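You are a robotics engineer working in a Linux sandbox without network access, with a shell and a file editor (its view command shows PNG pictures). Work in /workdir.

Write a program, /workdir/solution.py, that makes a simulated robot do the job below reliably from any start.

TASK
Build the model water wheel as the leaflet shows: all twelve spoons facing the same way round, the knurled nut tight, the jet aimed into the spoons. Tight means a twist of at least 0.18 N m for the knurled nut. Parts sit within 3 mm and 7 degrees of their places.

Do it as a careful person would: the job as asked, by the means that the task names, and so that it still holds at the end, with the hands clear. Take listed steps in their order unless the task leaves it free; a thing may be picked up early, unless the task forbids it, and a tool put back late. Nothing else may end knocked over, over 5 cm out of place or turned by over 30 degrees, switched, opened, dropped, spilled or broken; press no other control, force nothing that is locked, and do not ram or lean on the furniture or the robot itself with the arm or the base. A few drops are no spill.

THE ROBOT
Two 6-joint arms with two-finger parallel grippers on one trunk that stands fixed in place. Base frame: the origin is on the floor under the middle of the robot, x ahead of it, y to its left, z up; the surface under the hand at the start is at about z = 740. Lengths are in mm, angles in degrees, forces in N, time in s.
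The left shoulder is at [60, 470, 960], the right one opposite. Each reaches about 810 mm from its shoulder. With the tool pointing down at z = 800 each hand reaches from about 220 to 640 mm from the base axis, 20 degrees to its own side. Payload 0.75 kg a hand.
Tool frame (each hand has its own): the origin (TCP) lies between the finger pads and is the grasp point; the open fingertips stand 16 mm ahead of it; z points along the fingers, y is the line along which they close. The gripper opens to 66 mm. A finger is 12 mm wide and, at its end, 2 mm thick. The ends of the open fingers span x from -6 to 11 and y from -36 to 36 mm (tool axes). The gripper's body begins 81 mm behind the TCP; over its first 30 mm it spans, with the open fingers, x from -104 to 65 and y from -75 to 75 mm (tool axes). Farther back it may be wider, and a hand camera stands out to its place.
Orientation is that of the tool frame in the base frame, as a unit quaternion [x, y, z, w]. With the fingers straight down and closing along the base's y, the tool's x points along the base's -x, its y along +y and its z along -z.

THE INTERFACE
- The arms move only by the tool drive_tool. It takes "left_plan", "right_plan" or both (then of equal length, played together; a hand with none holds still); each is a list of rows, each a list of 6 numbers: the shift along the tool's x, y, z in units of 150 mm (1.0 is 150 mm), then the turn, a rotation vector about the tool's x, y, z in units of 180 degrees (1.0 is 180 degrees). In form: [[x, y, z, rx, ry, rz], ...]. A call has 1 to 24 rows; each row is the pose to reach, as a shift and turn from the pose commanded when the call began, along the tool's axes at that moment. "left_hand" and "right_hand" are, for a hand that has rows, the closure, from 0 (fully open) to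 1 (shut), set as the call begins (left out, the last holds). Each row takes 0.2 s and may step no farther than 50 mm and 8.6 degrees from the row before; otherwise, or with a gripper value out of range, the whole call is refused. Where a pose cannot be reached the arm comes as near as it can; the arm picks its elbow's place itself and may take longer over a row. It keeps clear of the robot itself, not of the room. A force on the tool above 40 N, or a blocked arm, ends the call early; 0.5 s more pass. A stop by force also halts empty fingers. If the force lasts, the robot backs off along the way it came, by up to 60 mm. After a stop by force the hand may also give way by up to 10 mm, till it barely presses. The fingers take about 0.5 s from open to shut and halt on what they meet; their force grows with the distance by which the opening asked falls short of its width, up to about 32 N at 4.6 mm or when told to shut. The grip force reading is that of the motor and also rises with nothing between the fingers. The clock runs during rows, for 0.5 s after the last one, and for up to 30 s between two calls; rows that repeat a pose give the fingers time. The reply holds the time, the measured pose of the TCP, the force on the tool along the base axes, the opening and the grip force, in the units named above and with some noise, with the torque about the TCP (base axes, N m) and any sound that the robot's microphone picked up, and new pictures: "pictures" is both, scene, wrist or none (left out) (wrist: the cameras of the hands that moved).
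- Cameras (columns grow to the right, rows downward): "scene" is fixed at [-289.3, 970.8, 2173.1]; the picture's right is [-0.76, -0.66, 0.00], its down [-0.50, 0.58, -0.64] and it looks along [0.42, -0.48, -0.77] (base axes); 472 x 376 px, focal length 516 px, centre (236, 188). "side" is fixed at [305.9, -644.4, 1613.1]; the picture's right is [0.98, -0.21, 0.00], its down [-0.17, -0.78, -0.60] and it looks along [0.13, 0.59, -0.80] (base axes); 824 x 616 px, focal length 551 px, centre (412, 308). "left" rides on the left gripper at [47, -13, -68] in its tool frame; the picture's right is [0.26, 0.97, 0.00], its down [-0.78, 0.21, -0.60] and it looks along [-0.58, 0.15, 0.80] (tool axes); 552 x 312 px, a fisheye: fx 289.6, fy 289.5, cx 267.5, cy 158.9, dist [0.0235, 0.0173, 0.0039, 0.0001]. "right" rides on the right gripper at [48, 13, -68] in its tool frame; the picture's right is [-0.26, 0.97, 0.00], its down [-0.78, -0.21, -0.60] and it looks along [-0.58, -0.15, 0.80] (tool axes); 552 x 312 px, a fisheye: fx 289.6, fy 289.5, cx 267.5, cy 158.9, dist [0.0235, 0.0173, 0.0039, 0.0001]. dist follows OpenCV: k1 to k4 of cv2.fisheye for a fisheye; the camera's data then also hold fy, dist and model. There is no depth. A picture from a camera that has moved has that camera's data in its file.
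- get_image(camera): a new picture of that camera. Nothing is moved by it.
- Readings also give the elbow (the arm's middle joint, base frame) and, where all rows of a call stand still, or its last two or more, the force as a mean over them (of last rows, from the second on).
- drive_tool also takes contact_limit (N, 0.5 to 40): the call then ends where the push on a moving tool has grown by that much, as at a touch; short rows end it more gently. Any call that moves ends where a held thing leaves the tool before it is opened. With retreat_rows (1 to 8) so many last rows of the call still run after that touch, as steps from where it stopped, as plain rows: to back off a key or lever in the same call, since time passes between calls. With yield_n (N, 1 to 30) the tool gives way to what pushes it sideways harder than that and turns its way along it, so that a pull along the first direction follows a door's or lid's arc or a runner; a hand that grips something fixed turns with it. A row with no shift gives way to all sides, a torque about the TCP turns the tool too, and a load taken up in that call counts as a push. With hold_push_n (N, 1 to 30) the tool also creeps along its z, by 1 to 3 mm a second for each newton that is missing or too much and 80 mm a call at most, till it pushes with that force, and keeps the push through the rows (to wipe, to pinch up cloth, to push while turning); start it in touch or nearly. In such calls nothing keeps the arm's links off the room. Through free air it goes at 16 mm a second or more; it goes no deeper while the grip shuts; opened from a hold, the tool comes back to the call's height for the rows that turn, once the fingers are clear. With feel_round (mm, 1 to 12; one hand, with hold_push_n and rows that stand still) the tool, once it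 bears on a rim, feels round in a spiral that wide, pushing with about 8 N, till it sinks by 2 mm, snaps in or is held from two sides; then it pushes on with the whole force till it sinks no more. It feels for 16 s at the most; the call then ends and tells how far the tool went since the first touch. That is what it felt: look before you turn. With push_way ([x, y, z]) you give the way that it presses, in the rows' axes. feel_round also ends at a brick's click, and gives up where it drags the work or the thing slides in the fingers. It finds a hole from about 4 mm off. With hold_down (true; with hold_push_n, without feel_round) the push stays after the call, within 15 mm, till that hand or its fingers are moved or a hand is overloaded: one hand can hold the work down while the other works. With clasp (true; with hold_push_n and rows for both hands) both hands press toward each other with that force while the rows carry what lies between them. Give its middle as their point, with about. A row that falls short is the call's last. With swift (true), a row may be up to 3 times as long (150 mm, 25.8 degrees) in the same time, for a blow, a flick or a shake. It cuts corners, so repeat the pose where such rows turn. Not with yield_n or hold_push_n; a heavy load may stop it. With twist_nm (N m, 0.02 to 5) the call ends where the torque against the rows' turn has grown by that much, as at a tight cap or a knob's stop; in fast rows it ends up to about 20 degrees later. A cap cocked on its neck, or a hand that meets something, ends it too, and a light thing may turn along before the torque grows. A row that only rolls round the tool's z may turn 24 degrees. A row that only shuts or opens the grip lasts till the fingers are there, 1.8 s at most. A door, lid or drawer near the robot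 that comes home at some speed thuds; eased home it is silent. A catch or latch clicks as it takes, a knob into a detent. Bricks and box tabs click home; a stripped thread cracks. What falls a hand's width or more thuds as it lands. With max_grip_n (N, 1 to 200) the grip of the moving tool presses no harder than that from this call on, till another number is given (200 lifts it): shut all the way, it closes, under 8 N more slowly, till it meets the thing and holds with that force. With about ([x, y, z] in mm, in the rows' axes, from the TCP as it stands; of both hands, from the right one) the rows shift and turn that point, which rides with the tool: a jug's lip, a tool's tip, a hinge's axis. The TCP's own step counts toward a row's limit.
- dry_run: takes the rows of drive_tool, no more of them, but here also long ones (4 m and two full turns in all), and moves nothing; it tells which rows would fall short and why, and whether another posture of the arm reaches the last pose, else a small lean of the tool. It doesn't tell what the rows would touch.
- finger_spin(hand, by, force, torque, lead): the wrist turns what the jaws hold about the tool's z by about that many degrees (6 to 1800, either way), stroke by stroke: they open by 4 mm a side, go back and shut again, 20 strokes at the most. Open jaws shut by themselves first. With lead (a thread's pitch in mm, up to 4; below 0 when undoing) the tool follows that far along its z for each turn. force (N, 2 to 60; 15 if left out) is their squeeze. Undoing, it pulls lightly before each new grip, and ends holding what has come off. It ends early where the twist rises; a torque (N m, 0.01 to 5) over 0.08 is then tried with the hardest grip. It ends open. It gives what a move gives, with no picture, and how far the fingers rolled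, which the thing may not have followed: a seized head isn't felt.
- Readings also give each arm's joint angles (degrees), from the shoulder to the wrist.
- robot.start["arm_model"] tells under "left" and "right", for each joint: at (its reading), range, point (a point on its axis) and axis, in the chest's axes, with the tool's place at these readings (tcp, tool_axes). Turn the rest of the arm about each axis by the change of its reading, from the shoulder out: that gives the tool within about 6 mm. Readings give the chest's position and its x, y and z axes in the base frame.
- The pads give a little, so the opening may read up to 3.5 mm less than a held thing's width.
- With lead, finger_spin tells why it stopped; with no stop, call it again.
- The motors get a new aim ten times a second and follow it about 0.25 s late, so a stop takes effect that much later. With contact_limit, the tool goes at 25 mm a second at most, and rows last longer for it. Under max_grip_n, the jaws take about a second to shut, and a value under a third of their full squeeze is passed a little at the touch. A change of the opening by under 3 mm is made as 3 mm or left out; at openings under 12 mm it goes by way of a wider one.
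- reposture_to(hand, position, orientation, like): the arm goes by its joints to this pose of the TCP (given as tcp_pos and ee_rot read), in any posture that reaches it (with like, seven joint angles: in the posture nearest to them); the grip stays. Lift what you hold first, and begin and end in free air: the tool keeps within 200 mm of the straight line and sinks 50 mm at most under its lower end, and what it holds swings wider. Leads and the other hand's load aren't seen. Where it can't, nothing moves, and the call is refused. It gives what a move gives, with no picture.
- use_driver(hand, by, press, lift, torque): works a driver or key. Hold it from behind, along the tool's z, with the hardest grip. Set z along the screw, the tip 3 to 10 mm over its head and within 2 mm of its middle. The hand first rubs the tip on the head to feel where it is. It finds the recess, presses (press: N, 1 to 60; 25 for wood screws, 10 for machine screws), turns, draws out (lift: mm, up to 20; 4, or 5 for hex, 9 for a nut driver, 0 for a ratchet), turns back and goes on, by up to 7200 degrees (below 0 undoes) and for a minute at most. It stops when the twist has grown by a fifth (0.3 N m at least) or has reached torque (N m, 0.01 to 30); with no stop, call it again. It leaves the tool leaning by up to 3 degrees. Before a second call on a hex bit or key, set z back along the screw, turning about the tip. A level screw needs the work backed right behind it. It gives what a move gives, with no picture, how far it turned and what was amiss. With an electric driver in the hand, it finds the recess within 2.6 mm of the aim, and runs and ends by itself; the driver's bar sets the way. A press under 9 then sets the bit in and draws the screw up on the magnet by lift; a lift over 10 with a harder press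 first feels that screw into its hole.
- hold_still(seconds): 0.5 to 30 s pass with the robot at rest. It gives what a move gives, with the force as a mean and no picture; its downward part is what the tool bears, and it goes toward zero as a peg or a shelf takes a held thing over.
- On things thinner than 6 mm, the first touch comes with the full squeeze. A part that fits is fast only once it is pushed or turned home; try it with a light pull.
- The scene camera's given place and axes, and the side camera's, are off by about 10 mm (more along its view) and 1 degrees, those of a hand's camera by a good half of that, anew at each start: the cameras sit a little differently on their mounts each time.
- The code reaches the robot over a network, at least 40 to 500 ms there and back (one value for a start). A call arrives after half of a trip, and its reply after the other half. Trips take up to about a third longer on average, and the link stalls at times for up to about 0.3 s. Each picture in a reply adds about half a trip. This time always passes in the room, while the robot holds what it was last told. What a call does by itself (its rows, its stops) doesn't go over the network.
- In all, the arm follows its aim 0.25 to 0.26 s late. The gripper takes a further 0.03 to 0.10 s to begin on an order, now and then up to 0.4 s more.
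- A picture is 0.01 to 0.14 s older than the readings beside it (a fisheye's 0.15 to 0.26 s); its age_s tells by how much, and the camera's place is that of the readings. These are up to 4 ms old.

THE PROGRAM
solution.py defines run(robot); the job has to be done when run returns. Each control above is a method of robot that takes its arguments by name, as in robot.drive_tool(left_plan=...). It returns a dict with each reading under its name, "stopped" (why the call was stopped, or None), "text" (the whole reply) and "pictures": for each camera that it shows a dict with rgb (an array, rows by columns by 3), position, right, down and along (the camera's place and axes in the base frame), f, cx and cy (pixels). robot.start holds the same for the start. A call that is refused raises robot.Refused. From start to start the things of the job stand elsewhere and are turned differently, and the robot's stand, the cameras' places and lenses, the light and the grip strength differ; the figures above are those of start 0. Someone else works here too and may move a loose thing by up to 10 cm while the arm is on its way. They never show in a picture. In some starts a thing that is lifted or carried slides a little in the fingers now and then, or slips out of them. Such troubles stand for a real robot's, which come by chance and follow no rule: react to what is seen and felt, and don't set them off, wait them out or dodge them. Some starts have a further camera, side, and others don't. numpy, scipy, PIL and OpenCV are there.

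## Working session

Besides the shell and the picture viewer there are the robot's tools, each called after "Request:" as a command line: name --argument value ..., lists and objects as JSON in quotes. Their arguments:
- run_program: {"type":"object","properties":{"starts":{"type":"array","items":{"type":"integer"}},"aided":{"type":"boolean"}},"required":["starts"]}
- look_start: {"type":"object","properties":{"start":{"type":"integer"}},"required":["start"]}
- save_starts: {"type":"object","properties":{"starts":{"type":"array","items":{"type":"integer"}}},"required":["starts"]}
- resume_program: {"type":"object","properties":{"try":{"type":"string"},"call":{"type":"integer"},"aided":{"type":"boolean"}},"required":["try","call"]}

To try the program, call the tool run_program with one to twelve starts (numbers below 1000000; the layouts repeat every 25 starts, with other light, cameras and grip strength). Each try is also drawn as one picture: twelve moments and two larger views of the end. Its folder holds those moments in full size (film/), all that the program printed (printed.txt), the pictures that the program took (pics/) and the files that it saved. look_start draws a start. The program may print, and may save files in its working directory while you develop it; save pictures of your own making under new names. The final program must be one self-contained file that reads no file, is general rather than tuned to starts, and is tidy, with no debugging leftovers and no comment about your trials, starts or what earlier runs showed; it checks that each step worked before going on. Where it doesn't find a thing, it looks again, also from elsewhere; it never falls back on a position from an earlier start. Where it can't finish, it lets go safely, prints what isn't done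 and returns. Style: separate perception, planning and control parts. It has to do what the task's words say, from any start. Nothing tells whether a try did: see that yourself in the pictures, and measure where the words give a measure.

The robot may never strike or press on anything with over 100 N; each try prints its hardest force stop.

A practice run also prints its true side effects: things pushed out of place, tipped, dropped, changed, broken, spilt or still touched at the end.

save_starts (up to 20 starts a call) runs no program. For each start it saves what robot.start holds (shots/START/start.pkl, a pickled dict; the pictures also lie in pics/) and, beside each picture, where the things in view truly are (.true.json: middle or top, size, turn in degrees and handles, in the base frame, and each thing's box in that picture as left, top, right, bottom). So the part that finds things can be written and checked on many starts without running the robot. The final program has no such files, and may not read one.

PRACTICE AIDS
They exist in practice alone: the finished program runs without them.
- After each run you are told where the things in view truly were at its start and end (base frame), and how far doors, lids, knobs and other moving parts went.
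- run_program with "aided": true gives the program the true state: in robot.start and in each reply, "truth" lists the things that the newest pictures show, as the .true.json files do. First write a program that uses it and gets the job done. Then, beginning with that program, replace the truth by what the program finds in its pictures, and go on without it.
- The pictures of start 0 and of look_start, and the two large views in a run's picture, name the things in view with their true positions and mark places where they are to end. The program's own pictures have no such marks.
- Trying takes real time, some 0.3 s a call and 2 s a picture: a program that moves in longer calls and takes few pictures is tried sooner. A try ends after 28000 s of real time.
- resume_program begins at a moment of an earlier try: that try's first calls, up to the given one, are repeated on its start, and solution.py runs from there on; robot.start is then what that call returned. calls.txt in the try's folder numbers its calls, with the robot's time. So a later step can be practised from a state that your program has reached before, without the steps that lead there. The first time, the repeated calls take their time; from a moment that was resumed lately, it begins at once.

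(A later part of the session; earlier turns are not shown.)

```bash
cd /workdir; cat src/75_crew.py
```

```text
# ----------------------------------------------------------------------------------------------------------------
# Control: what the two arms do with parts
# ----------------------------------------------------------------------------------------------------------------

EMPTY_GAP, DRAG_PRESS = 2.5, 5.0
GENTLE_SQUEEZE, FULL_SQUEEZE = 10, 200


class Crew:
    """Both arms, and what they know of the scene."""

    def __init__(self, robot):
        self.arms = {side: Arm(robot, side) for side in OTHER}
        for side, arm in self.arms.items():
            arm.mate = self.arms[OTHER[side]]
        self.scene = Scene()
        self.planner = Planner(self.scene, {side: arm.calibration for side, arm in self.arms.items()})

    def obstacles(self, arm):
        return self.scene.things + arm.mate.things()

    def route(self, arm, pose):
        goal = arm.calibration.joints(pose)
        return plan_route(self.scene, arm, goal, self.obstacles(arm)) if joint_room(goal, JOINT_SLACK) > 0 else None

    def move(self, arm, pose, picture=False):
        """Goes to a pose through free air."""
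        if not arm.sure:
            with contextlib.suppress(Trouble):
                arm.rebase()
        route = self.route(arm, pose)
        if route is None:
            raise Trouble(f'the {arm.side} arm finds no free way')
        return arm.go_by(route, picture)

    def park(self, arm):
        pose = shift(330, -450 * INWARD[arm.side], 980) @ pointing(0, 0, 0)
        if np.linalg.norm((arm.pose - pose)[:3, 3]) > 30:
            self.move(arm, pose)

    def survey(self, arm, height, aside):
        """Views of one half of the table. Places to which the arm has no way are left out."""
        self.park(arm.mate)
        return [self.move(arm, pose, picture=True) for pose in survey_poses(arm.calibration, height, aside)
                if self.route(arm, pose) is not None]

    def inspect(self, arm, point, count, height=150):
        """Views of a point from different sides."""
        if arm.load is None and arm.gap < FULL_GAP - 3:
            arm.set_gap(FULL_GAP)
        poses = viewpoints(self.scene, arm, point, height, count, self.obstacles(arm))
        if not poses:
            raise Trouble(f'the {arm.side} arm finds no place to look from')
        return [self.move(arm, pose, picture=True) for pose in poses]

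    def check_base(self, base, views):
        """Moves the stand or the hub, and all that is joined to it, to where the views have it."""
        pose = refit_base(views, base, self.scene)
        if pose is None:
            raise Astray(base, f'the {base.shape.name} is not where it was')
        self.scene.move_base(base, pose)
        if base.shape is HUB and not self.scene.seated(COVER):
            self.count_spoons(base, views)

    def count_spoons(self, hub, views):
        """Notes which slots are filled. A spoon that counts as loose stays so, even in a slot."""
        slots = hub.pose @ seat_of(SPOON).poses
        bases = [[spoon.base for spoon in self.scene.at_place(SPOON, slot)] for slot in slots]
        seated, clear = np.array([(hub in some, None not in some) for some in bases]).T
        filled = clear & filled_slots(clear * slot_signs(views, hub, slots), seated)
        others = self.scene.without(*self.scene.seated(SPOON))
        self.scene.things[:] = others + [Thing(SPOON, slot, hub) for slot in slots[filled]]

    def check_part(self, part, views):
        """Moves a loose part, and a mat that it lies on or at, to where the views have them."""
        for mat in self.scene.all(RACK) + self.scene.all(TRAY):
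            if distances_to([mat], apply(part.pose, part.shape.outline)).min() < FIELD_REACH:
                mat.pose = refit_mat(views, mat, self.scene)
        found = refit_loose(views, part, self.scene)
        if min(found.merit, merit(views[-1:], found, self.scene.without(part), 2) + 0.2) < FAIR_MERIT:
            raise Astray(part, f'the {part.shape.name} is not where it was')
        part.pose = found.pose

    def check_load(self, arm, view):
        """Sees how a part lies in the hand. Returns whether that is still as its grip has it."""
        shape = arm.load.shape
        if arm.gap < EMPTY_GAP:
            raise Trouble(f'the {shape.name} is not in the hand')
        found = refit_held(view, shape, arm.grip, self.obstacles(arm))
        arm.load.merit = found.merit
        if found.merit < POOR_MERIT:
            raise Trouble(f'the {shape.name} cannot be made out in the hand')
        arm.load.pose = inverse(view.tool) @ found.pose
        distance, angle = deviation(shape, arm.load.pose, inverse(arm.grip.pose))
        if distance < 4.5 and angle < 9:
            return True
        width = arm.grip.width if abs(arm.gap - arm.grip.width) < 5 else round(arm.gap)
        arm.grip = Grip(inverse(arm.load.pose), width, opening_for(width), 0.0)
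        return False

    def reach(self, arm, goal):
        """Brings the open fingers from their stand-off to a pose. If they land on something, they try beside it."""
        def miss():
            return np.linalg.norm(step_between(arm.pose, aim)[:3])

        for aside in (0, -1.5, 1.5, -3, 3):
            aim = goal @ shift(0, aside, 0)
            arm.go_straight(backed(aim, 0.3))
            arm.go_straight(aim, pace=3, free=not aside)
            for _ in range(2):
                if miss() > 0.9:
                    arm.go_straight(aim, free=False)
            if miss() < 3.5:
                return
        raise Trouble(f'something is in the way of the {arm.side} hand')

    def shut(self, arm, grip, squeeze=FULL_SQUEEZE):
        arm.set_gap(0, max_grip_n=squeeze)
        if arm.gap < max(EMPTY_GAP, grip.width - 10):
            raise Trouble(f'the {arm.side} hand did not get hold')

    def grasp(self, arm, part, hold):
        self.reach(arm, arrival(part, hold))
        self.shut(arm, hold.grip)
        arm.load, arm.grip = Thing(part.shape, inverse(hold.grip.pose)), hold.grip

    def release(self, arm, gap, picture=False):
        arm.load = arm.grip = None
        arm.set_gap(gap, max_grip_n=FULL_SQUEEZE)
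        return arm.go_straight(backed(arm.pose), pace=5, picture=picture)

    def withdraw(self, arm):
        """Takes an empty hand back from what it is close to."""
        if arm.load is None and self.scene.room(apply(arm.pose, arm.points()), self.obstacles(arm)).min() < ROUTE_ROOM:
            self.release(arm, opening_for(arm.gap) if arm.closure == 1 else arm.gap)

    def take(self, arm, part, hold, views):
        """Takes up a loose part, of which there are some views."""
        arm.set_gap(hold.grip.gap)
        self.check_part(part, views + [self.move(arm, backed(arrival(part, hold)), picture=True)])
        if np.linalg.norm(step_between(arm.pose, backed(arrival(part, hold))) / [1, 1, 1, 2, 2, 2]) > 8:
            raise Trouble(f'the {part.shape.name} lies otherwise than it seemed')
        self.planner.tried.append(arrival(part, hold))
        self.grasp(arm, part, hold)
        self.scene.things.remove(part)
        axle = self.scene.stand.place + AXLE_TOP * UP
        threaded = np.linalg.norm((part.centre - axle)[:2]) < 15
        lift = max(LIFT, threaded * (axle[2] + 20 - apply(part.pose, part.shape.corners)[:, 2].min()))
        self.check_load(arm, arm.go_straight(shift(0, 0, lift) @ arm.pose, pace=5, picture=True))
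        sunk = lift - (arm.held()[0].centre - part.centre)[2]
        if sunk > 14:
            self.check_load(arm, arm.go_straight(shift(0, 0, sunk) @ arm.pose, pace=5, picture=True))

    def drag(self, arm, part, drag):
        """Presses the shut fingertips on a loose part, and draws it along."""
        arm.set_gap(0)
        self.move(arm, backed(drag.tool))
        self.planner.tried.append(drag.tool)
        arm.go_straight(backed(drag.tool, 0.2))
        for move in (np.zeros(3), drag.move):
            arm.go_straight(shift(move - DRAG_PRESS * UP) @ drag.tool, pace=2, free=False)
        arm.go_straight(shift(LIFT * UP) @ arm.pose, pace=5)
        views, others = self.inspect(arm, part.centre + drag.move / 2, 2), self.scene.without(part)
        part.pose = best_of([refit(views, part.at(shift(share * drag.move) @ part.pose), LOOSE_SD, others)
                             for share in (0, 0.3, 0.6, 0.9)]).pose
        self.check_part(part, views)

    def pass_over(self, giver, hold):
        """Hands the load to the other arm, and gets out of its way; unless that sees it facing the other way."""
        taker, shape = giver.mate, giver.load.shape
        taker.set_gap(min(hold.grip.gap + 16, FULL_GAP))
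        if not self.check_load(giver, self.move(giver, hold.meeting @ inverse(giver.load.pose), picture=True)):
            raise Trouble(f'the {shape.name} has slid in the hand')
        part = giver.held()[0]
        views = [self.move(taker, backed(arrival(part, hold), 2), picture=True)]
        views[0].blinds = hand_things(giver.pose, giver.gap)
        part, lead = either_way(views, part, partial(refit_offered, views, giver.pose), ())
        if lead > -DOUBT:
            taker.set_gap(hold.grip.gap)
            views.append(taker.go_straight(backed(arrival(part, hold)), picture=True))
            views[1].blinds = views[0].blinds
            part = refit(views, part, SEATED_SD, ())
        if part.merit < FAIR_MERIT:
            raise Trouble(f'the {taker.side} hand cannot make out the {shape.name}')
        if lead <= -DOUBT:
            giver.load.pose = giver.load.pose @ TELLTALES[shape][0]
            giver.grip = giver.grip._replace(pose=inverse(giver.load.pose))
            return
        self.grasp(taker, part, hold)
        self.release(giver, giver.grip.gap)
        self.park(giver)
        self.check_load(taker, taker.look())

    def lower(self, arm, goal, entry):
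        """Lowers the load from just over its entry to a pose, wriggling where it catches. Returns if it got there."""
        def tool(height, x=0.0, y=0.0, middle=(0.0, 0.0)):
            twist = 4 * x * y / max(np.hypot(x, y), 0.1)
            return shift(middle[0] + x, middle[1] + y, height) @ goal @ rz(twist) @ inverse(arm.load.pose)

        def miss():
            return (arm.pose @ arm.load.pose - goal)[:3, 3]

        arm.go_straight(tool(entry + 2), pace=2)
        for height in np.linspace(entry - 4, -2, int(entry / 9) + 2):
            arm.go_straight(tool(height), pace=2, free=False)
            middle = np.zeros(2)
            for radius in (0.8, 1.5, 2.2):
                if miss()[2] > max(height + 2.5, 1.8):
                    middle -= 0.5 * miss()[:2] * (miss()[2] > entry - 1.5)
                    arm.go_along([tool(height, *point, middle) for point in (*circle(radius, 12), (0, 0))], free=False)
            if miss()[2] > max(height, 0) + 3.5:
                return False
        return True

    def seat(self, arm, base, place, views):
        """Puts the load down into a place on the base, of which there are some views, and keeps hold of it."""
        shape, entry = arm.load.shape, seat_of(arm.load.shape).entry

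        def tool(height):
            return shift(0, 0, height) @ base.pose @ place @ inverse(arm.load.pose)

        for height, go in ((HOVER, partial(self.move, arm)), (5, partial(arm.go_straight, pace=3))):
            views = views + [go(tool(entry + height), picture=True)]
            if not self.check_load(arm, views[-1]):
                raise Trouble(f'the {shape.name} has slid in the hand')
            self.check_base(base, views)
            if self.scene.at_place(shape, base.pose @ place):
                raise Trouble(f'the place for the {shape.name} is taken')
        try:
            if not self.lower(arm, base.pose @ place, entry):
                raise Trouble(f'the {shape.name} does not go into its place')
        except Trouble:
            rise = (tool(entry + HOVER) - arm.pose)[2, 3]
            arm.go_straight(shift(0, 0, rise) @ arm.pose, pace=4, free=False)
            raise

    def put_down(self, arm):
        """Lays the load on a free spot, and leaves it to the scene."""
        pose = self.planner.resting_pose(arm.side, arm.load, arm.points())
        if pose is None:
            raise Trouble(f'there is no room to put the {arm.load.shape.name} down')
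        self.move(arm, shift(0, 0, 40) @ pose)
        for height in range(32, -9, -4):
            arm.go_straight(shift(0, 0, height) @ pose, pace=2, free=False)
            if (arm.pose - pose)[2, 3] > height + 3:
                break
        part = arm.held()[0]
        self.release(arm, arm.grip.gap)
        self.scene.things.append(part)

    def turn_wheel(self, hub, angle):
        """Turns the wheel by its sleeve, anticlockwise by an angle or by as much of it as one stroke allows."""
        things = self.scene.without(hub)
        strokes = [self.planner.stroke(side, SLEEVE_GRIPS, hub.pose, things, abs(angle)) for side in OTHER]
        if not any(strokes):
            raise Trouble('no hand can turn the wheel')
        stroke = min(filter(None, strokes), key=lambda item: item.cost)
        arm, headings = self.arms[stroke.side], stroke.headings[::-1 if angle > 0 else 1]
        self.park(arm.mate)
        before = hub.pose
        self.check_base(hub, self.inspect(arm, hub.centre, 2))
        frame = shift(hub.place) @ shift(-before[:3, 3]) @ before
        tools = [frame @ rz(turn) @ stroke.grip.pose for turn in headings]
        arm.set_gap(stroke.grip.gap)
        self.move(arm, backed(tools[0]))
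        self.reach(arm, tools[0])
        self.shut(arm, stroke.grip, GENTLE_SQUEEZE)
        arm.go_along(tools[1:], free=False)
        self.scene.move(hub, hub.pose @ rz(headings[-1] - headings[0]))
        self.release(arm, stroke.grip.gap)

    def draw_stand(self, arm, stand, move):
        """Slides the bare stand by its axle."""
        grip = AXLE_GRIPS[self.planner.pick_costs(arm.side, stand, AXLE_GRIPS, self.scene.without(stand)).argmin()]
        arm.set_gap(grip.gap)
        self.move(arm, backed(stand.pose @ grip.pose))
        self.reach(arm, stand.pose @ grip.pose)
        self.shut(arm, grip)
        start = aim = arm.pose
        for _ in range(4):
            rest = (move - (arm.pose - start)[:3, 3]) * [1, 1, 0]
            if np.linalg.norm(rest) > 3:
                aim = shift(0.9 * rest) @ aim
                arm.go_straight(aim, pace=2, free=False)
        arm.go_straight(arm.pose, free=False)
        stand.pose = shift((arm.pose - start)[:3, 3] * [1, 1, 0]) @ stand.pose
        self.release(arm, grip.gap)
```

```bash
cd /workdir; cat src/80_job.py
```

```text
# ----------------------------------------------------------------------------------------------------------------
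# The job
# ----------------------------------------------------------------------------------------------------------------

ATTEMPTS = 14
SURVEYS = ((250, 0), (215, 30), (235, -30), (195, 0))
TIGHT_TWIST, MOST_TURNS = 0.2, 7
RECKONING_ERRORS = (ArithmeticError, LookupError, ValueError, cv2.error)


class Job:
    """The steps of the leaflet. Each is checked, and tried again if it did not work."""

    def __init__(self, robot):
        self.crew = Crew(robot)
        self.arms, self.scene, self.planner = self.crew.arms, self.crew.scene, self.crew.planner
        self.missing, self.stand_home, self.surveys = {}, None, 0

    def steps(self):
        def fitting(shape):
            return f'fit the {shape.name}', partial(self.fit, shape, 1)

        spoons = [(f'fit spoon {count}', partial(self.fit, SPOON, count)) for count in range(1, SLOTS + 1)]
        return [('find the parts', self.find_parts), ('set the stand within reach', self.set_stand), fitting(WASHER),
                fitting(HUB), *spoons, ('check the spoons', self.check_spoons), fitting(COVER), fitting(NUT),
                ('tighten the nut', self.tighten), fitting(PULLEY), fitting(NOZZLE),
                ('take the hands away', self.clear_hands)]

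    def persist(self, name, step):
        """Returns whether the step was done in the end."""
        trouble = None
        for attempt in range(ATTEMPTS):
            try:
                if trouble:
                    self.recover(trouble, afresh=attempt % 5 == 0)
                step()
                return True
            except (Trouble, *RECKONING_ERRORS) as error:
                print(f'{name}: {error}')
                trouble = error
        return False

    def recover(self, trouble, afresh):
        """Frees the hands, and brings the scene up to date after some trouble. Afresh, a load is put down."""
        for arm in self.arms.values():
            if arm.load is not None and arm.gap < EMPTY_GAP:
                self.missing[arm.load.shape] = np.r_[arm.held()[0].centre[:2], TABLE + 20]
                arm.load = arm.grip = None
        for arm in self.arms.values():
            self.crew.withdraw(arm)
        if isinstance(trouble, Astray):
            if trouble.thing.base is None and trouble.thing.shape is not STAND:
                self.missing[trouble.thing.shape] = trouble.thing.centre
                self.scene.things[:] = self.scene.without(trouble.thing)
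            else:
                self.find_stand()
        for arm in self.arms.values():
            if arm.load is not None and (afresh or arm.load.merit < POOR_MERIT):
                self.crew.put_down(arm)

    def free_arm(self, point):
        """The empty hand that is nearest to a point, with the other out of its way."""
        arm = min((arm for arm in self.arms.values() if arm.load is None),
                  key=lambda arm: np.linalg.norm(point - SHOULDERS[arm.side]))
        self.crew.park(arm.mate)
        return arm

    def survey(self):
        """Views of the whole table; each time from other places."""
        for arm in self.arms.values():
            if arm.gap < FULL_GAP - 3:
                arm.set_gap(FULL_GAP)
        height, aside = SURVEYS[self.surveys % len(SURVEYS)]
        self.surveys += 1
        return [view for side in (RIGHT, LEFT) for view in self.crew.survey(self.arms[side], height, aside)]

    def find_parts(self):
        views = self.survey()
        self.scene.furnish(*read_surveys(views))
        self.stand_home = self.scene.stand.place.copy()
        for shape in LOOKS:
            self.scene.things += find(views, shape, self.scene, SLOTS if shape is SPOON else 1)

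    def set_stand(self):
        """Draws the stand a little nearer, if the hands could hardly get at its socket where it is."""
        stand = self.scene.stand
        if self.planner.stand_shift(stand, self.stand_home) is not None:
            arm = self.free_arm(stand.place)
            self.look_at_base(arm, WASHER)
            move = self.planner.stand_shift(stand, self.stand_home)
            if move is not None:
                self.crew.draw_stand(arm, stand, move)
                self.look_at_base(arm, WASHER)

    def find_stand(self):
        stand = self.scene.stand
        point = stand.place + 60 * UP
        views = self.crew.inspect(self.free_arm(point), point, 4, 240)
        self.scene.move(stand, find_landmark(views, STAND, stand.place[:2] + [[-260], [260]]).pose)
        self.stand_home = stand.place.copy()

    def search(self, shape, views, bounds=None):
        """Adds a part of a shape to the scene, if the views show one on the table or on the stand."""
        for raised in (0, 25, 50):
            found = find(views, shape, self.scene, 1, bounds, raised)
            self.scene.things += found
            if found:
                return True
        return False

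    def search_near(self, shape, point):
        arm, views = self.free_arm(point), []
        for height, reach in ((180, 140), (270, 240)):
            views += self.crew.inspect(arm, point, 3, height)
            if self.search(shape, views, point[:2] + [[-reach], [reach]]):
                return

    def base_for(self, shape):
        return self.scene.all(seat_of(shape).base)[0]

    def places_for(self, shape):
        return self.base_for(shape).pose @ seat_of(shape).poses

    def free_places(self, shape, part=None):
        """For each place of a shape's seat, whether it is free, or will be once a part has been taken."""
        return np.array([all(thing is part for thing in self.scene.at_place(shape, pose))
                         for pose in self.places_for(shape)])

    def choose(self, shape, drags=3):
        """A loose part of a shape, and its way. It is looked for where it went missing, or else everywhere.

        If there is little room for the fingers round it, it is drawn clear first, so many times at the most.
        """
        if shape in self.missing:
            self.search_near(shape, self.missing.pop(shape))
        if not self.scene.loose(shape) and not self.search(shape, self.survey()):
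            raise Trouble(f'no {shape.name} is to be seen')
        for part in self.planner.in_turn(self.scene.loose(shape)):
            way = self.planner.way_from_table(part, self.places_for(shape))
            if drags and not (way and way.holds[0].askew is STRAIGHT) and self.draw_clear(part):
                return self.choose(shape, drags - 1)
            if way:
                return part, way
        part = self.scene.loose(shape)[0]
        self.look_at_base(self.free_arm(self.places_for(shape)[0, :3, 3]), shape)
        self.crew.check_part(part, self.crew.inspect(self.free_arm(part.centre), part.centre, 3))
        raise Trouble(f'the hands cannot get at the {shape.name}')

    def draw_clear(self, part):
        """Draws a loose part to where there is more room round it. Returns whether there was a way to try that."""
        drag = self.planner.drag(part)
        if drag is None:
            return False
        arm = self.arms[drag.side]
        self.crew.park(arm.mate)
        self.crew.check_part(part, self.crew.inspect(arm, part.centre, 2))
        drag = self.planner.drag(part)
        if drag and drag.side == arm.side:
            self.crew.drag(arm, part, drag)
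        return True

    def fetch(self, shape):
        """Takes up a part. Returns the views of its base that were taken for it."""
        part, way = self.choose(shape)
        base_views, last = [], way.holds[-1]
        if shape is not SPOON or not self.scene.seated(SPOON):
            base_views = self.look_at_base(self.arms[last.side], shape)
        if shape is SPOON and not self.scene.on_wheel(part):
            base_views = self.turn_wheel_to(last) or base_views

        def way_for(hand):
            places = self.places_for(shape)
            return (self.planner.way_from_table(part, places[self.free_places(shape, part)], [hand.side])
                    or self.scene.on_wheel(part) and self.planner.way_from_table(part, places, [hand.side]))

        first = self.arms[way.holds[0].side]
        for arm in (first, first.mate):
            if arm is first or way_for(arm):
                self.crew.park(arm.mate)
                views = self.crew.inspect(arm, part.centre, 2)
                self.crew.check_part(part, views)
                way = way_for(arm)
                if way:
                    self.crew.take(arm, part, way.holds[0], views)
                    return base_views
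        raise Trouble(f'the hands cannot get at the {shape.name}')

    def turn_wheel_to(self, hold):
        """Turns the wheel till a hold can get at a free slot. Returns the views taken after that, if it was turned."""
        views = []
        for _ in range(4):
            turn = self.planner.wheel_turn(hold, self.places_for(SPOON), self.free_places(SPOON))
            if not turn:
                break
            self.crew.turn_wheel(self.base_for(SPOON), turn * 360 // SLOTS)
            views = self.look_at_base(self.arms[hold.side], SPOON)
        return views

    def look_at_base(self, arm, shape):
        """Brings the place of a shape's seat up to date. Returns the views that were taken."""
        base, seat = self.base_for(shape), seat_of(shape)
        self.crew.park(arm.mate)
        views = self.crew.inspect(arm, apply(base.pose, seat.poses[:, :3, 3].mean(0) + seat.entry / 2 * UP), 2)
        self.crew.check_base(base, views)
        if shape is PULLEY:
            base.pose = refit_square(views, base, self.scene)
        return views

    def carrier(self):
        return next((arm for arm in self.arms.values() if arm.load is not None), None)

    def fit(self, shape, count):
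        """Sees to it that so many parts of a shape are in their places."""
        while len(self.scene.seated(shape)) < count:
            if self.carrier():
                self.crew.check_load(self.carrier(), self.carrier().look())
            base_views = self.look_at_base(self.carrier(), shape) if self.carrier() else self.fetch(shape)
            base, places = self.base_for(shape), seat_of(shape).poses[self.free_places(shape)]
            for _ in range(5):
                arm = self.carrier()
                grip = arm.grip._replace(pose=inverse(arm.load.pose))
                way = self.planner.way_from_hand(arm.side, shape, grip, base.pose @ places)
                if way is None:
                    self.crew.put_down(arm)
                    raise Trouble(f'the {shape.name} has to be taken anew')
                if len(way.holds) == 1:
                    break
                self.crew.pass_over(arm, way.holds[1])
            else:
                raise Trouble(f'the {shape.name} still lies wrongly in the hand')
            self.crew.park(arm.mate)
            place = places[self.planner.nearest_goal(arm.side, arm.joints, shape, grip, base.pose @ places)]
            self.crew.seat(arm, base, place, [view for view in base_views if view.calibration is arm.calibration])
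            self.check_seated(arm, shape, place, [self.crew.release(arm, arm.grip.gap, picture=True)])

    def check_seated(self, arm, shape, place, views):
        """Checks that a part is in a place on its base, from more sides if some views leave doubt."""
        base = self.base_for(shape)
        part = Thing(shape, base.pose @ place)
        self.scene.set_place(shape, part.pose, part)
        found, lead = refit_seated(views, shape, part.pose, self.scene)
        if lead < DOUBT:
            views = self.crew.inspect(arm, part.centre, 2)
            self.crew.check_base(base, views)
            self.scene.things.remove(part)
            found, lead = refit_seated(views, shape, base.pose @ place, self.scene)
        if lead < -DOUBT:
            self.scene.set_place(shape, base.pose @ place, found)
            self.crew.check_part(found, views)
            raise Trouble(f'the {shape.name} is not in its place')
        self.scene.set_place(shape, base.pose @ place, Thing(shape, base.pose @ place, base))

    def check_spoons(self):
        """Looks the wheel over; spoons that are not in their slots are fitted again."""
        self.fit(SPOON, SLOTS)
        hub = self.base_for(SPOON)
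        arm = self.free_arm(hub.centre)
        views = self.crew.inspect(arm, hub.centre, 4, 190)
        self.crew.check_base(hub, views)
        if len(self.scene.seated(SPOON)) < SLOTS:
            raise Trouble('a slot is empty')
        for slot in seat_of(SPOON).poses:
            self.check_seated(arm, SPOON, slot, views)

    def tighten(self):
        """One hand holds the wheel by a spoon, and the other turns the nut till both feel the twist."""
        hub, nut = self.base_for(NUT), self.scene.seated(NUT)[0]
        plan = self.planner.tightening(nut)
        if plan is None:
            raise Trouble('the hands cannot both get at the wheel')
        stroke, spoon, grip = plan
        arm = self.arms[stroke.side]
        self.look_at_base(arm.mate, NUT)
        arm.mate.set_gap(grip.gap)
        self.crew.move(arm.mate, backed(spoon.pose @ grip.pose))
        self.crew.reach(arm.mate, spoon.pose @ grip.pose)
        self.crew.shut(arm.mate, grip)
        self.crew.check_base(hub, self.crew.inspect(arm, nut.place, 2, 130))

        def tools():
            return [shift(nut.place) @ rz(turn) @ stroke.grip.pose for turn in stroke.headings]

        arm.set_gap(stroke.grip.gap)
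        self.crew.move(arm, backed(tools()[0]))
        self.crew.reach(arm, tools()[0])
        twists, gaps, sweep = [], [], np.ptp(stroke.headings)
        for _ in range(MOST_TURNS * 360 // sweep):
            idle = sweep * sum(gap < 0.8 for gap in gaps)
            self.crew.shut(arm, stroke.grip, GENTLE_SQUEEZE + 3 * max(idle // 180 - 1, 0))
            tight = self.turn_nut(arm, tools(), nut.place, twists)
            arm.set_gap(stroke.grip.gap)
            if tight:
                gaps.append(self.check_nut(nut, arm.go_straight(backed(arm.pose), pace=5, picture=True), 0))
                break
            gaps.append(self.check_nut(nut, arm.go_along(tools()[::-1], picture=True), PITCH * sweep / 360))
        self.crew.release(arm.mate, grip.gap)
        if not tight or min(gaps[-2:]) > 2:
            raise Trouble('the nut is not tight on the cover')

    def turn_nut(self, arm, tools, centre, twists):
        """Makes one stroke, a little at a time, and notes the twists. It ends when the nut has clearly felt tight."""
        for first in range(1, len(tools), 4):
            arm.go_along([shift(-0.7 * UP) @ tool for tool in tools[first:first + 4]], free=False)
            both = arm.twist_about(centre), -arm.mate.twist_about(centre)
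            twists.append(min(np.mean(both), min(both) + 0.06))
            if sum(max(twist - TIGHT_TWIST, 0) for twist in twists) > 0.15:
                return True
        return False

    def check_nut(self, nut, view, sunk):
        """Sees where the nut is after it should have sunk by so much. Returns how far it is above the cover."""
        hub, lowest = nut.base, DRUM_TOP + COVER_TOP + NUT_HEIGHT / 2
        nut.pose = hub.pose @ shift(0, 0, max(apply(inverse(hub.pose), nut.place)[2] - sunk, lowest))
        laden, others = self.scene.laden(hub), self.scene.without(hub, *self.scene.borne_by(hub))
        self.scene.move_base(hub, align([view], laden, AXLE_SD, NARROW, others).pose)
        nut.pose = refit([view], nut, np.array([0.3, 0.3, 1.5, 0.3, 0.3, 0.3]), self.scene.things).pose
        return apply(inverse(hub.pose), nut.place)[2] - lowest

    def clear_hands(self):
        for arm in self.arms.values():
            self.crew.withdraw(arm)
        for arm in self.arms.values():
            if arm.load is not None:
                self.crew.put_down(arm)
        for arm in self.arms.values():
            self.crew.park(arm)


def run(robot):
    job = Job(robot)
    steps = job.steps()
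    for index, (name, step) in enumerate(steps):
        if not job.persist(name, step):
            print('Not done:', ', '.join(name for name, _ in steps[index:-1]))
            job.persist(*steps[-1])
            return
    print('The water wheel is built.')
```

```bash
cd /workdir; cat src/60_space.py src/62_grips.py
```

```text
# ----------------------------------------------------------------------------------------------------------------
# Planning: free space and routes
# ----------------------------------------------------------------------------------------------------------------

TRAVEL = np.array([9.0, 9.0, 7.0, 3.5, 4.0, 1.6])
ROUTE_ROOM = 12.0


def hand_points(gap):
    return np.r_[finger_points(gap), PALM.points]


def hand_things(tool, gap):
    return [Thing(PALM, tool)] + [Thing(FINGER, tool @ pose) for pose in finger_poses(gap)]


def travel(a, b):
    """About how far (mm) the hand goes between two sets of joint angles."""
    return np.linalg.norm((b - a) * TRAVEL, axis=-1)


def plan_route(scene, arm, goal, things):
    """Joint angles, from one to the next of which the arm can go straight, ending at the goal; or None."""
    points, start = arm.points(), arm.joints

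    def room(path):
        return scene.room(apply_each([arm.calibration.tool(joints) for joints in path], points), things).min(1)

    ends = np.minimum(room([start, goal]) - 1.5, ROUTE_ROOM)

    def free(a, b):
        path = np.linspace(a, b, int(travel(a, b) / 14) + 2)
        needed = np.minimum(ends[0] + 0.1 * travel(start, path), ends[1] + 0.1 * travel(goal, path))
        return all((room(path[k::4]) >= np.minimum(needed[k::4], ROUTE_ROOM)).all() for k in range(min(4, len(path))))

    def escapes(joints):
        pose = arm.calibration.tool(joints)
        back = unit((SHOULDERS[arm.side] - pose[:3, 3]) * [1, 1, 0])
        poses = [shift(UP * up + back * inward) @ pose
                 for up, inward in ((50, 0), (50, 50), (110, 30), (110, 110), (0, 90))]
        vias = arm.calibration.rough_joints(poses + [shift(UP * 60) @ pose @ shift(0, 0, -60), pose @ shift(0, 0, -70)])
        return [joints] + [via for via in vias if joint_room(via) > 0 and free(joints, via)]

    if free(start, goal):
        return [goal]
    pairs = sorted(itertools.product(escapes(start), escapes(goal)),
                   key=lambda pair: travel(start, pair[0]) + travel(*pair) + travel(pair[1], goal))
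    for first, last in pairs[1:]:
        if free(first, last):
            return [first, last, goal]
    for swing, reach in itertools.product((0, -20, 20), ((-5, 95), (-30, 115), (10, 65))):
        for first, last in pairs[::3]:
            middle = (first + last) / 2
            middle[:3] = middle[0] + swing * INWARD[arm.side], *reach
            if free(first, middle) and free(middle, last):
                return [first, middle, last, goal]
    return None


def sight_line(calibration):
    """The direction (in the tool's frame) of the middle of what the camera sees beside the fingers."""
    return unit([-0.38, -0.1 * calibration.eye[1, 3] / 13, 0.92])


def viewpoint(calibration, point, height, lean, roll, veer=0.0):
    """The tool's pose from which its camera, so high above a point, looks at it."""
    turn = pointing(bearing_of(calibration.side, point) + veer, lean, roll)
    sight = turn[:3, :3] @ sight_line(calibration)
    return shift(point + sight * height / min(sight[2], -0.4)) @ turn @ shift(-calibration.eye[:3, 3])


def viewpoints(scene, arm, point, height, count, things):
    """Free poses, one after the other, from which the camera sees a point from different sides."""
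    calibration = arm.calibration
    poses = np.array([viewpoint(calibration, point, height, lean, roll, veer) for lean, roll, veer in itertools.product(
        (-15, 0, 15, 30, 45), (-165, -120, -80, -40, 0, 40, 80, 120, 165), (-40, 0, 40))])
    joints = calibration.rough_joints(poses)
    sights = unit((poses @ calibration.eye)[:, :3, 3] - point)
    costs = np.where((joint_room(joints) > 5) & (sights[:, 2] > 0.65), 3 * (1 - sights[:, 2]), np.inf)
    found, before = [], arm.joints
    while len(found) < count and np.isfinite(costs).any():
        best = np.argmin(costs + np.nan_to_num(travel(before, joints)) / 500)
        costs[best] = np.inf
        if scene.room(apply(poses[best], arm.points()), things).min() > ROUTE_ROOM:
            found.append(poses[best])
            before = joints[best]
            costs += 2 * np.exp(-np.square(sights - sights[best]).sum(1) / 0.25)
    return found


def survey_poses(calibration, height=250, aside=0):
    """Poses from which the camera sees its half of the table twice over, with the wrist turned every way."""
    side, foot = calibration.side, shift(SHOULDERS[calibration.side] * [1, 1, 0])
    stops = [(-14, 300, -12, 0), (-10, 470, 0, 0), (0, 620, 15, 10), (25, 630, 10, -20), (48, 660, 18, 0),
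             (30, 470, -10, 15), (40, 320, -15, -10), (57, 500, 10, 85), (42, 480, 20, 95), (26, 400, 0, 90),
             (10, 420, 10, 80), (-8, 290, 12, 160), (-2, 450, 30, 165), (14, 570, 35, 165), (30, 400, 25, 165),
             (48, 580, 35, 160), (38, 560, 15, -100), (6, 440, 10, -90)]
    return [viewpoint(calibration, apply(foot @ rz(INWARD[side] * bearing), [reach, aside, TABLE]), height, lean,
                      INWARD[side] * roll) for bearing, reach, lean, roll in stops]
# ----------------------------------------------------------------------------------------------------------------
# Planning: grips and seats
# ----------------------------------------------------------------------------------------------------------------

PINCH = np.array([3.6, 0.0, 15.15])

# pose is that of the tool in the part's frame; gap is how far the fingers open to come and to go.
Grip = namedtuple('Grip', 'pose width gap cost')

# Where room is tight, the hand may come tilted or to one side of its grip: the part gives way as the fingers shut.
STRAIGHT = np.eye(4)
ASKEW = [turn_about(PINCH - 2 * UP, rx(tilt)) @ shift(0, aside, 0)
         for tilt, aside in itertools.product((0, -15, 15, -30, 30), (0, -1.5, 1.5, -3, 3))]

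# A part goes down into its seat from so high (entry) above one of the poses, which are in the frame of the base.
Seat = namedtuple('Seat', 'base poses entry')


def opening_for(width):
    return float(np.clip(width + 9, 14, FULL_GAP))


def pinches(frame, width, leans, depths, cost=0.0):
    """Grips that close along the frame's y, with the fingertips so deep beyond its origin."""
    return [Grip(frame @ ry(lean) @ rz(roll) @ shift(UP * depth - PINCH), width, opening_for(width),
                 cost + (wrap(lean, 180) / 60) ** 2 + 0.2 * (max(depths) - depth))
            for lean, roll, depth in itertools.product(leans, (0, 180), depths)]


def round_pinches(height, width, leans, depths, step=20, cost=0.0):
    return [grip for yaw in range(0, 360, step)
            for grip in pinches(shift(0, 0, height) @ rz(yaw) @ rx(180), width, leans, depths, cost)]


# Grips to turn the nut, to turn the hub by its sleeve, and to draw the stand by its axle; each in that thing's frame.
NUT_GRIPS = pinches(rx(180), 44.8, range(0, 41, 10), (1.5,))
SLEEVE_GRIPS = pinches(shift(0, 0, 44) @ rx(180), 23.6, range(0, 41, 10), (3.0,))
AXLE_GRIPS = round_pinches(55, 11.8, (15, 30), (3.0,))

# The fingertips set down on the origin.
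PRESS_GRIPS = round_pinches(0, 0, (0, 15, 30), (0.0,), 30)


def spoon_grips():
    grips, leans = [], range(-45, 46, 15)
    for x in (4, 9, 14, 20, 26, 32, 37):
        cost = ((x - 26) / 35) ** 2
        for turn in (90, 270):
            grips += pinches(shift(x, 0, 0) @ rx(turn), STEM_HEIGHT, leans, (2.5, 0.5), cost)
        for turn in (0, 180):
            grips += pinches(shift(x, 0, 0) @ rx(turn), 12 if x == 4 else STEM_WIDTH, leans, (2.5, -2.0), cost)
    return grips


def nozzle_grips():
    return (pinches(shift(0, 0, 16) @ rx(180), 25, range(0, 360, 10), (5.0, -3.0))
            + pinches(shift(0, 0, 6.4) @ rx(90), 44.8, range(0, 360, 20), (3.0,), 0.5)
            + [grip for yaw in (0, 90)
               for grip in pinches(shift(0, 0, -10) @ rz(yaw), 18.1, range(-100, 101, 20), (2.0,), 0.5)])


def approach_points(gap):
    """Points of the hand, and of the way of its fingertips as it comes."""
    tips = FINGER_RINGS[0] - UP * np.arange(5, 36, 5)[:, None, None]
    return np.concatenate([hand_points(gap)] + [apply(pose, tips[:, :4].reshape(-1, 3)) for pose in finger_poses(gap)])


@cache
def grips_of(shape):
    """The grips of a shape in which the hand meets it with the fingertips alone."""
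    upright, any_way = range(0, 61, 15), range(0, 181, 15)
    grips = {WASHER: lambda: round_pinches(0, 40, any_way, (2.0, 0.0)),
             NUT: lambda: round_pinches(0, 44.8, any_way, (3.0, 0.5)),
             PULLEY: lambda: round_pinches(0, 54, any_way, (5.0,)),
             COVER: lambda: round_pinches(10, 47.6, upright, (2.5, 0.0)),
             HUB: lambda: (round_pinches(60, 16.5, upright, (4.0,), 90)
                           + round_pinches(44, 23.6, upright, (3.0,), cost=1.0)),
             SPOON: spoon_grips, NOZZLE: nozzle_grips}[shape]()
    return [grip for grip in grips if shape.distances(apply(grip.pose, approach_points(grip.gap))).min() > 2
            and shape.distances(apply(grip.pose, finger_points(grip.width))).min() > -0.7]


@cache
def seat_of(shape):
    def level(height, step, flips=(0, 180)):
        return np.array([shift(0, 0, height) @ rz(yaw) @ rx(flip) for yaw in range(0, 360, step) for flip in flips])

    slots = [rz(360 / SLOTS * k) @ shift(ROOT_RADIUS, 0, SLOT_FLOOR + STEM_HEIGHT / 2) for k in range(SLOTS)]
    return {WASHER: Seat(STAND, level(BOSS_TOP + WASHER_HEIGHT / 2, 15), AXLE_TOP - BOSS_TOP),
            HUB: Seat(STAND, level(BOSS_TOP + WASHER_HEIGHT, 15, [0]), AXLE_TOP - BOSS_TOP - WASHER_HEIGHT),
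            SPOON: Seat(HUB, np.array(slots), DRUM_TOP - SLOT_FLOOR),
            COVER: Seat(HUB, level(DRUM_TOP, 15, [0]), HUB_TOP - DRUM_TOP),
            NUT: Seat(HUB, level(THREAD_START + NUT_HEIGHT / 2, 15), HUB_TOP - THREAD_START),
            PULLEY: Seat(HUB, level(THREAD_TOP + PULLEY_HEIGHT / 2, 90), HUB_TOP - THREAD_TOP),
            NOZZLE: Seat(STAND, np.array([shift(*SOCKET, SOCKET_TOP + 0.6) @ rz(-90)]), PEG_LENGTH)}[shape]


def root_cost(grip):
    """How far a grip of a spoon is from one that leaves the root free, and in the camera's sight."""
    tip, along = apply(grip.pose, PINCH), grip.pose[:3, 2]
    if not (19 < tip[0] < 41 and tip[2] < 4.5 and along[2] < -0.6):
        return np.inf
    unseen = grip.pose[0, 0] > 0
    return ((tip[0] - 26) / 7) ** 2 + 0.5 * max(tip[2] + 1, 0) + 10 * max(along[0] + 0.15, 0) + 12 * unseen
```

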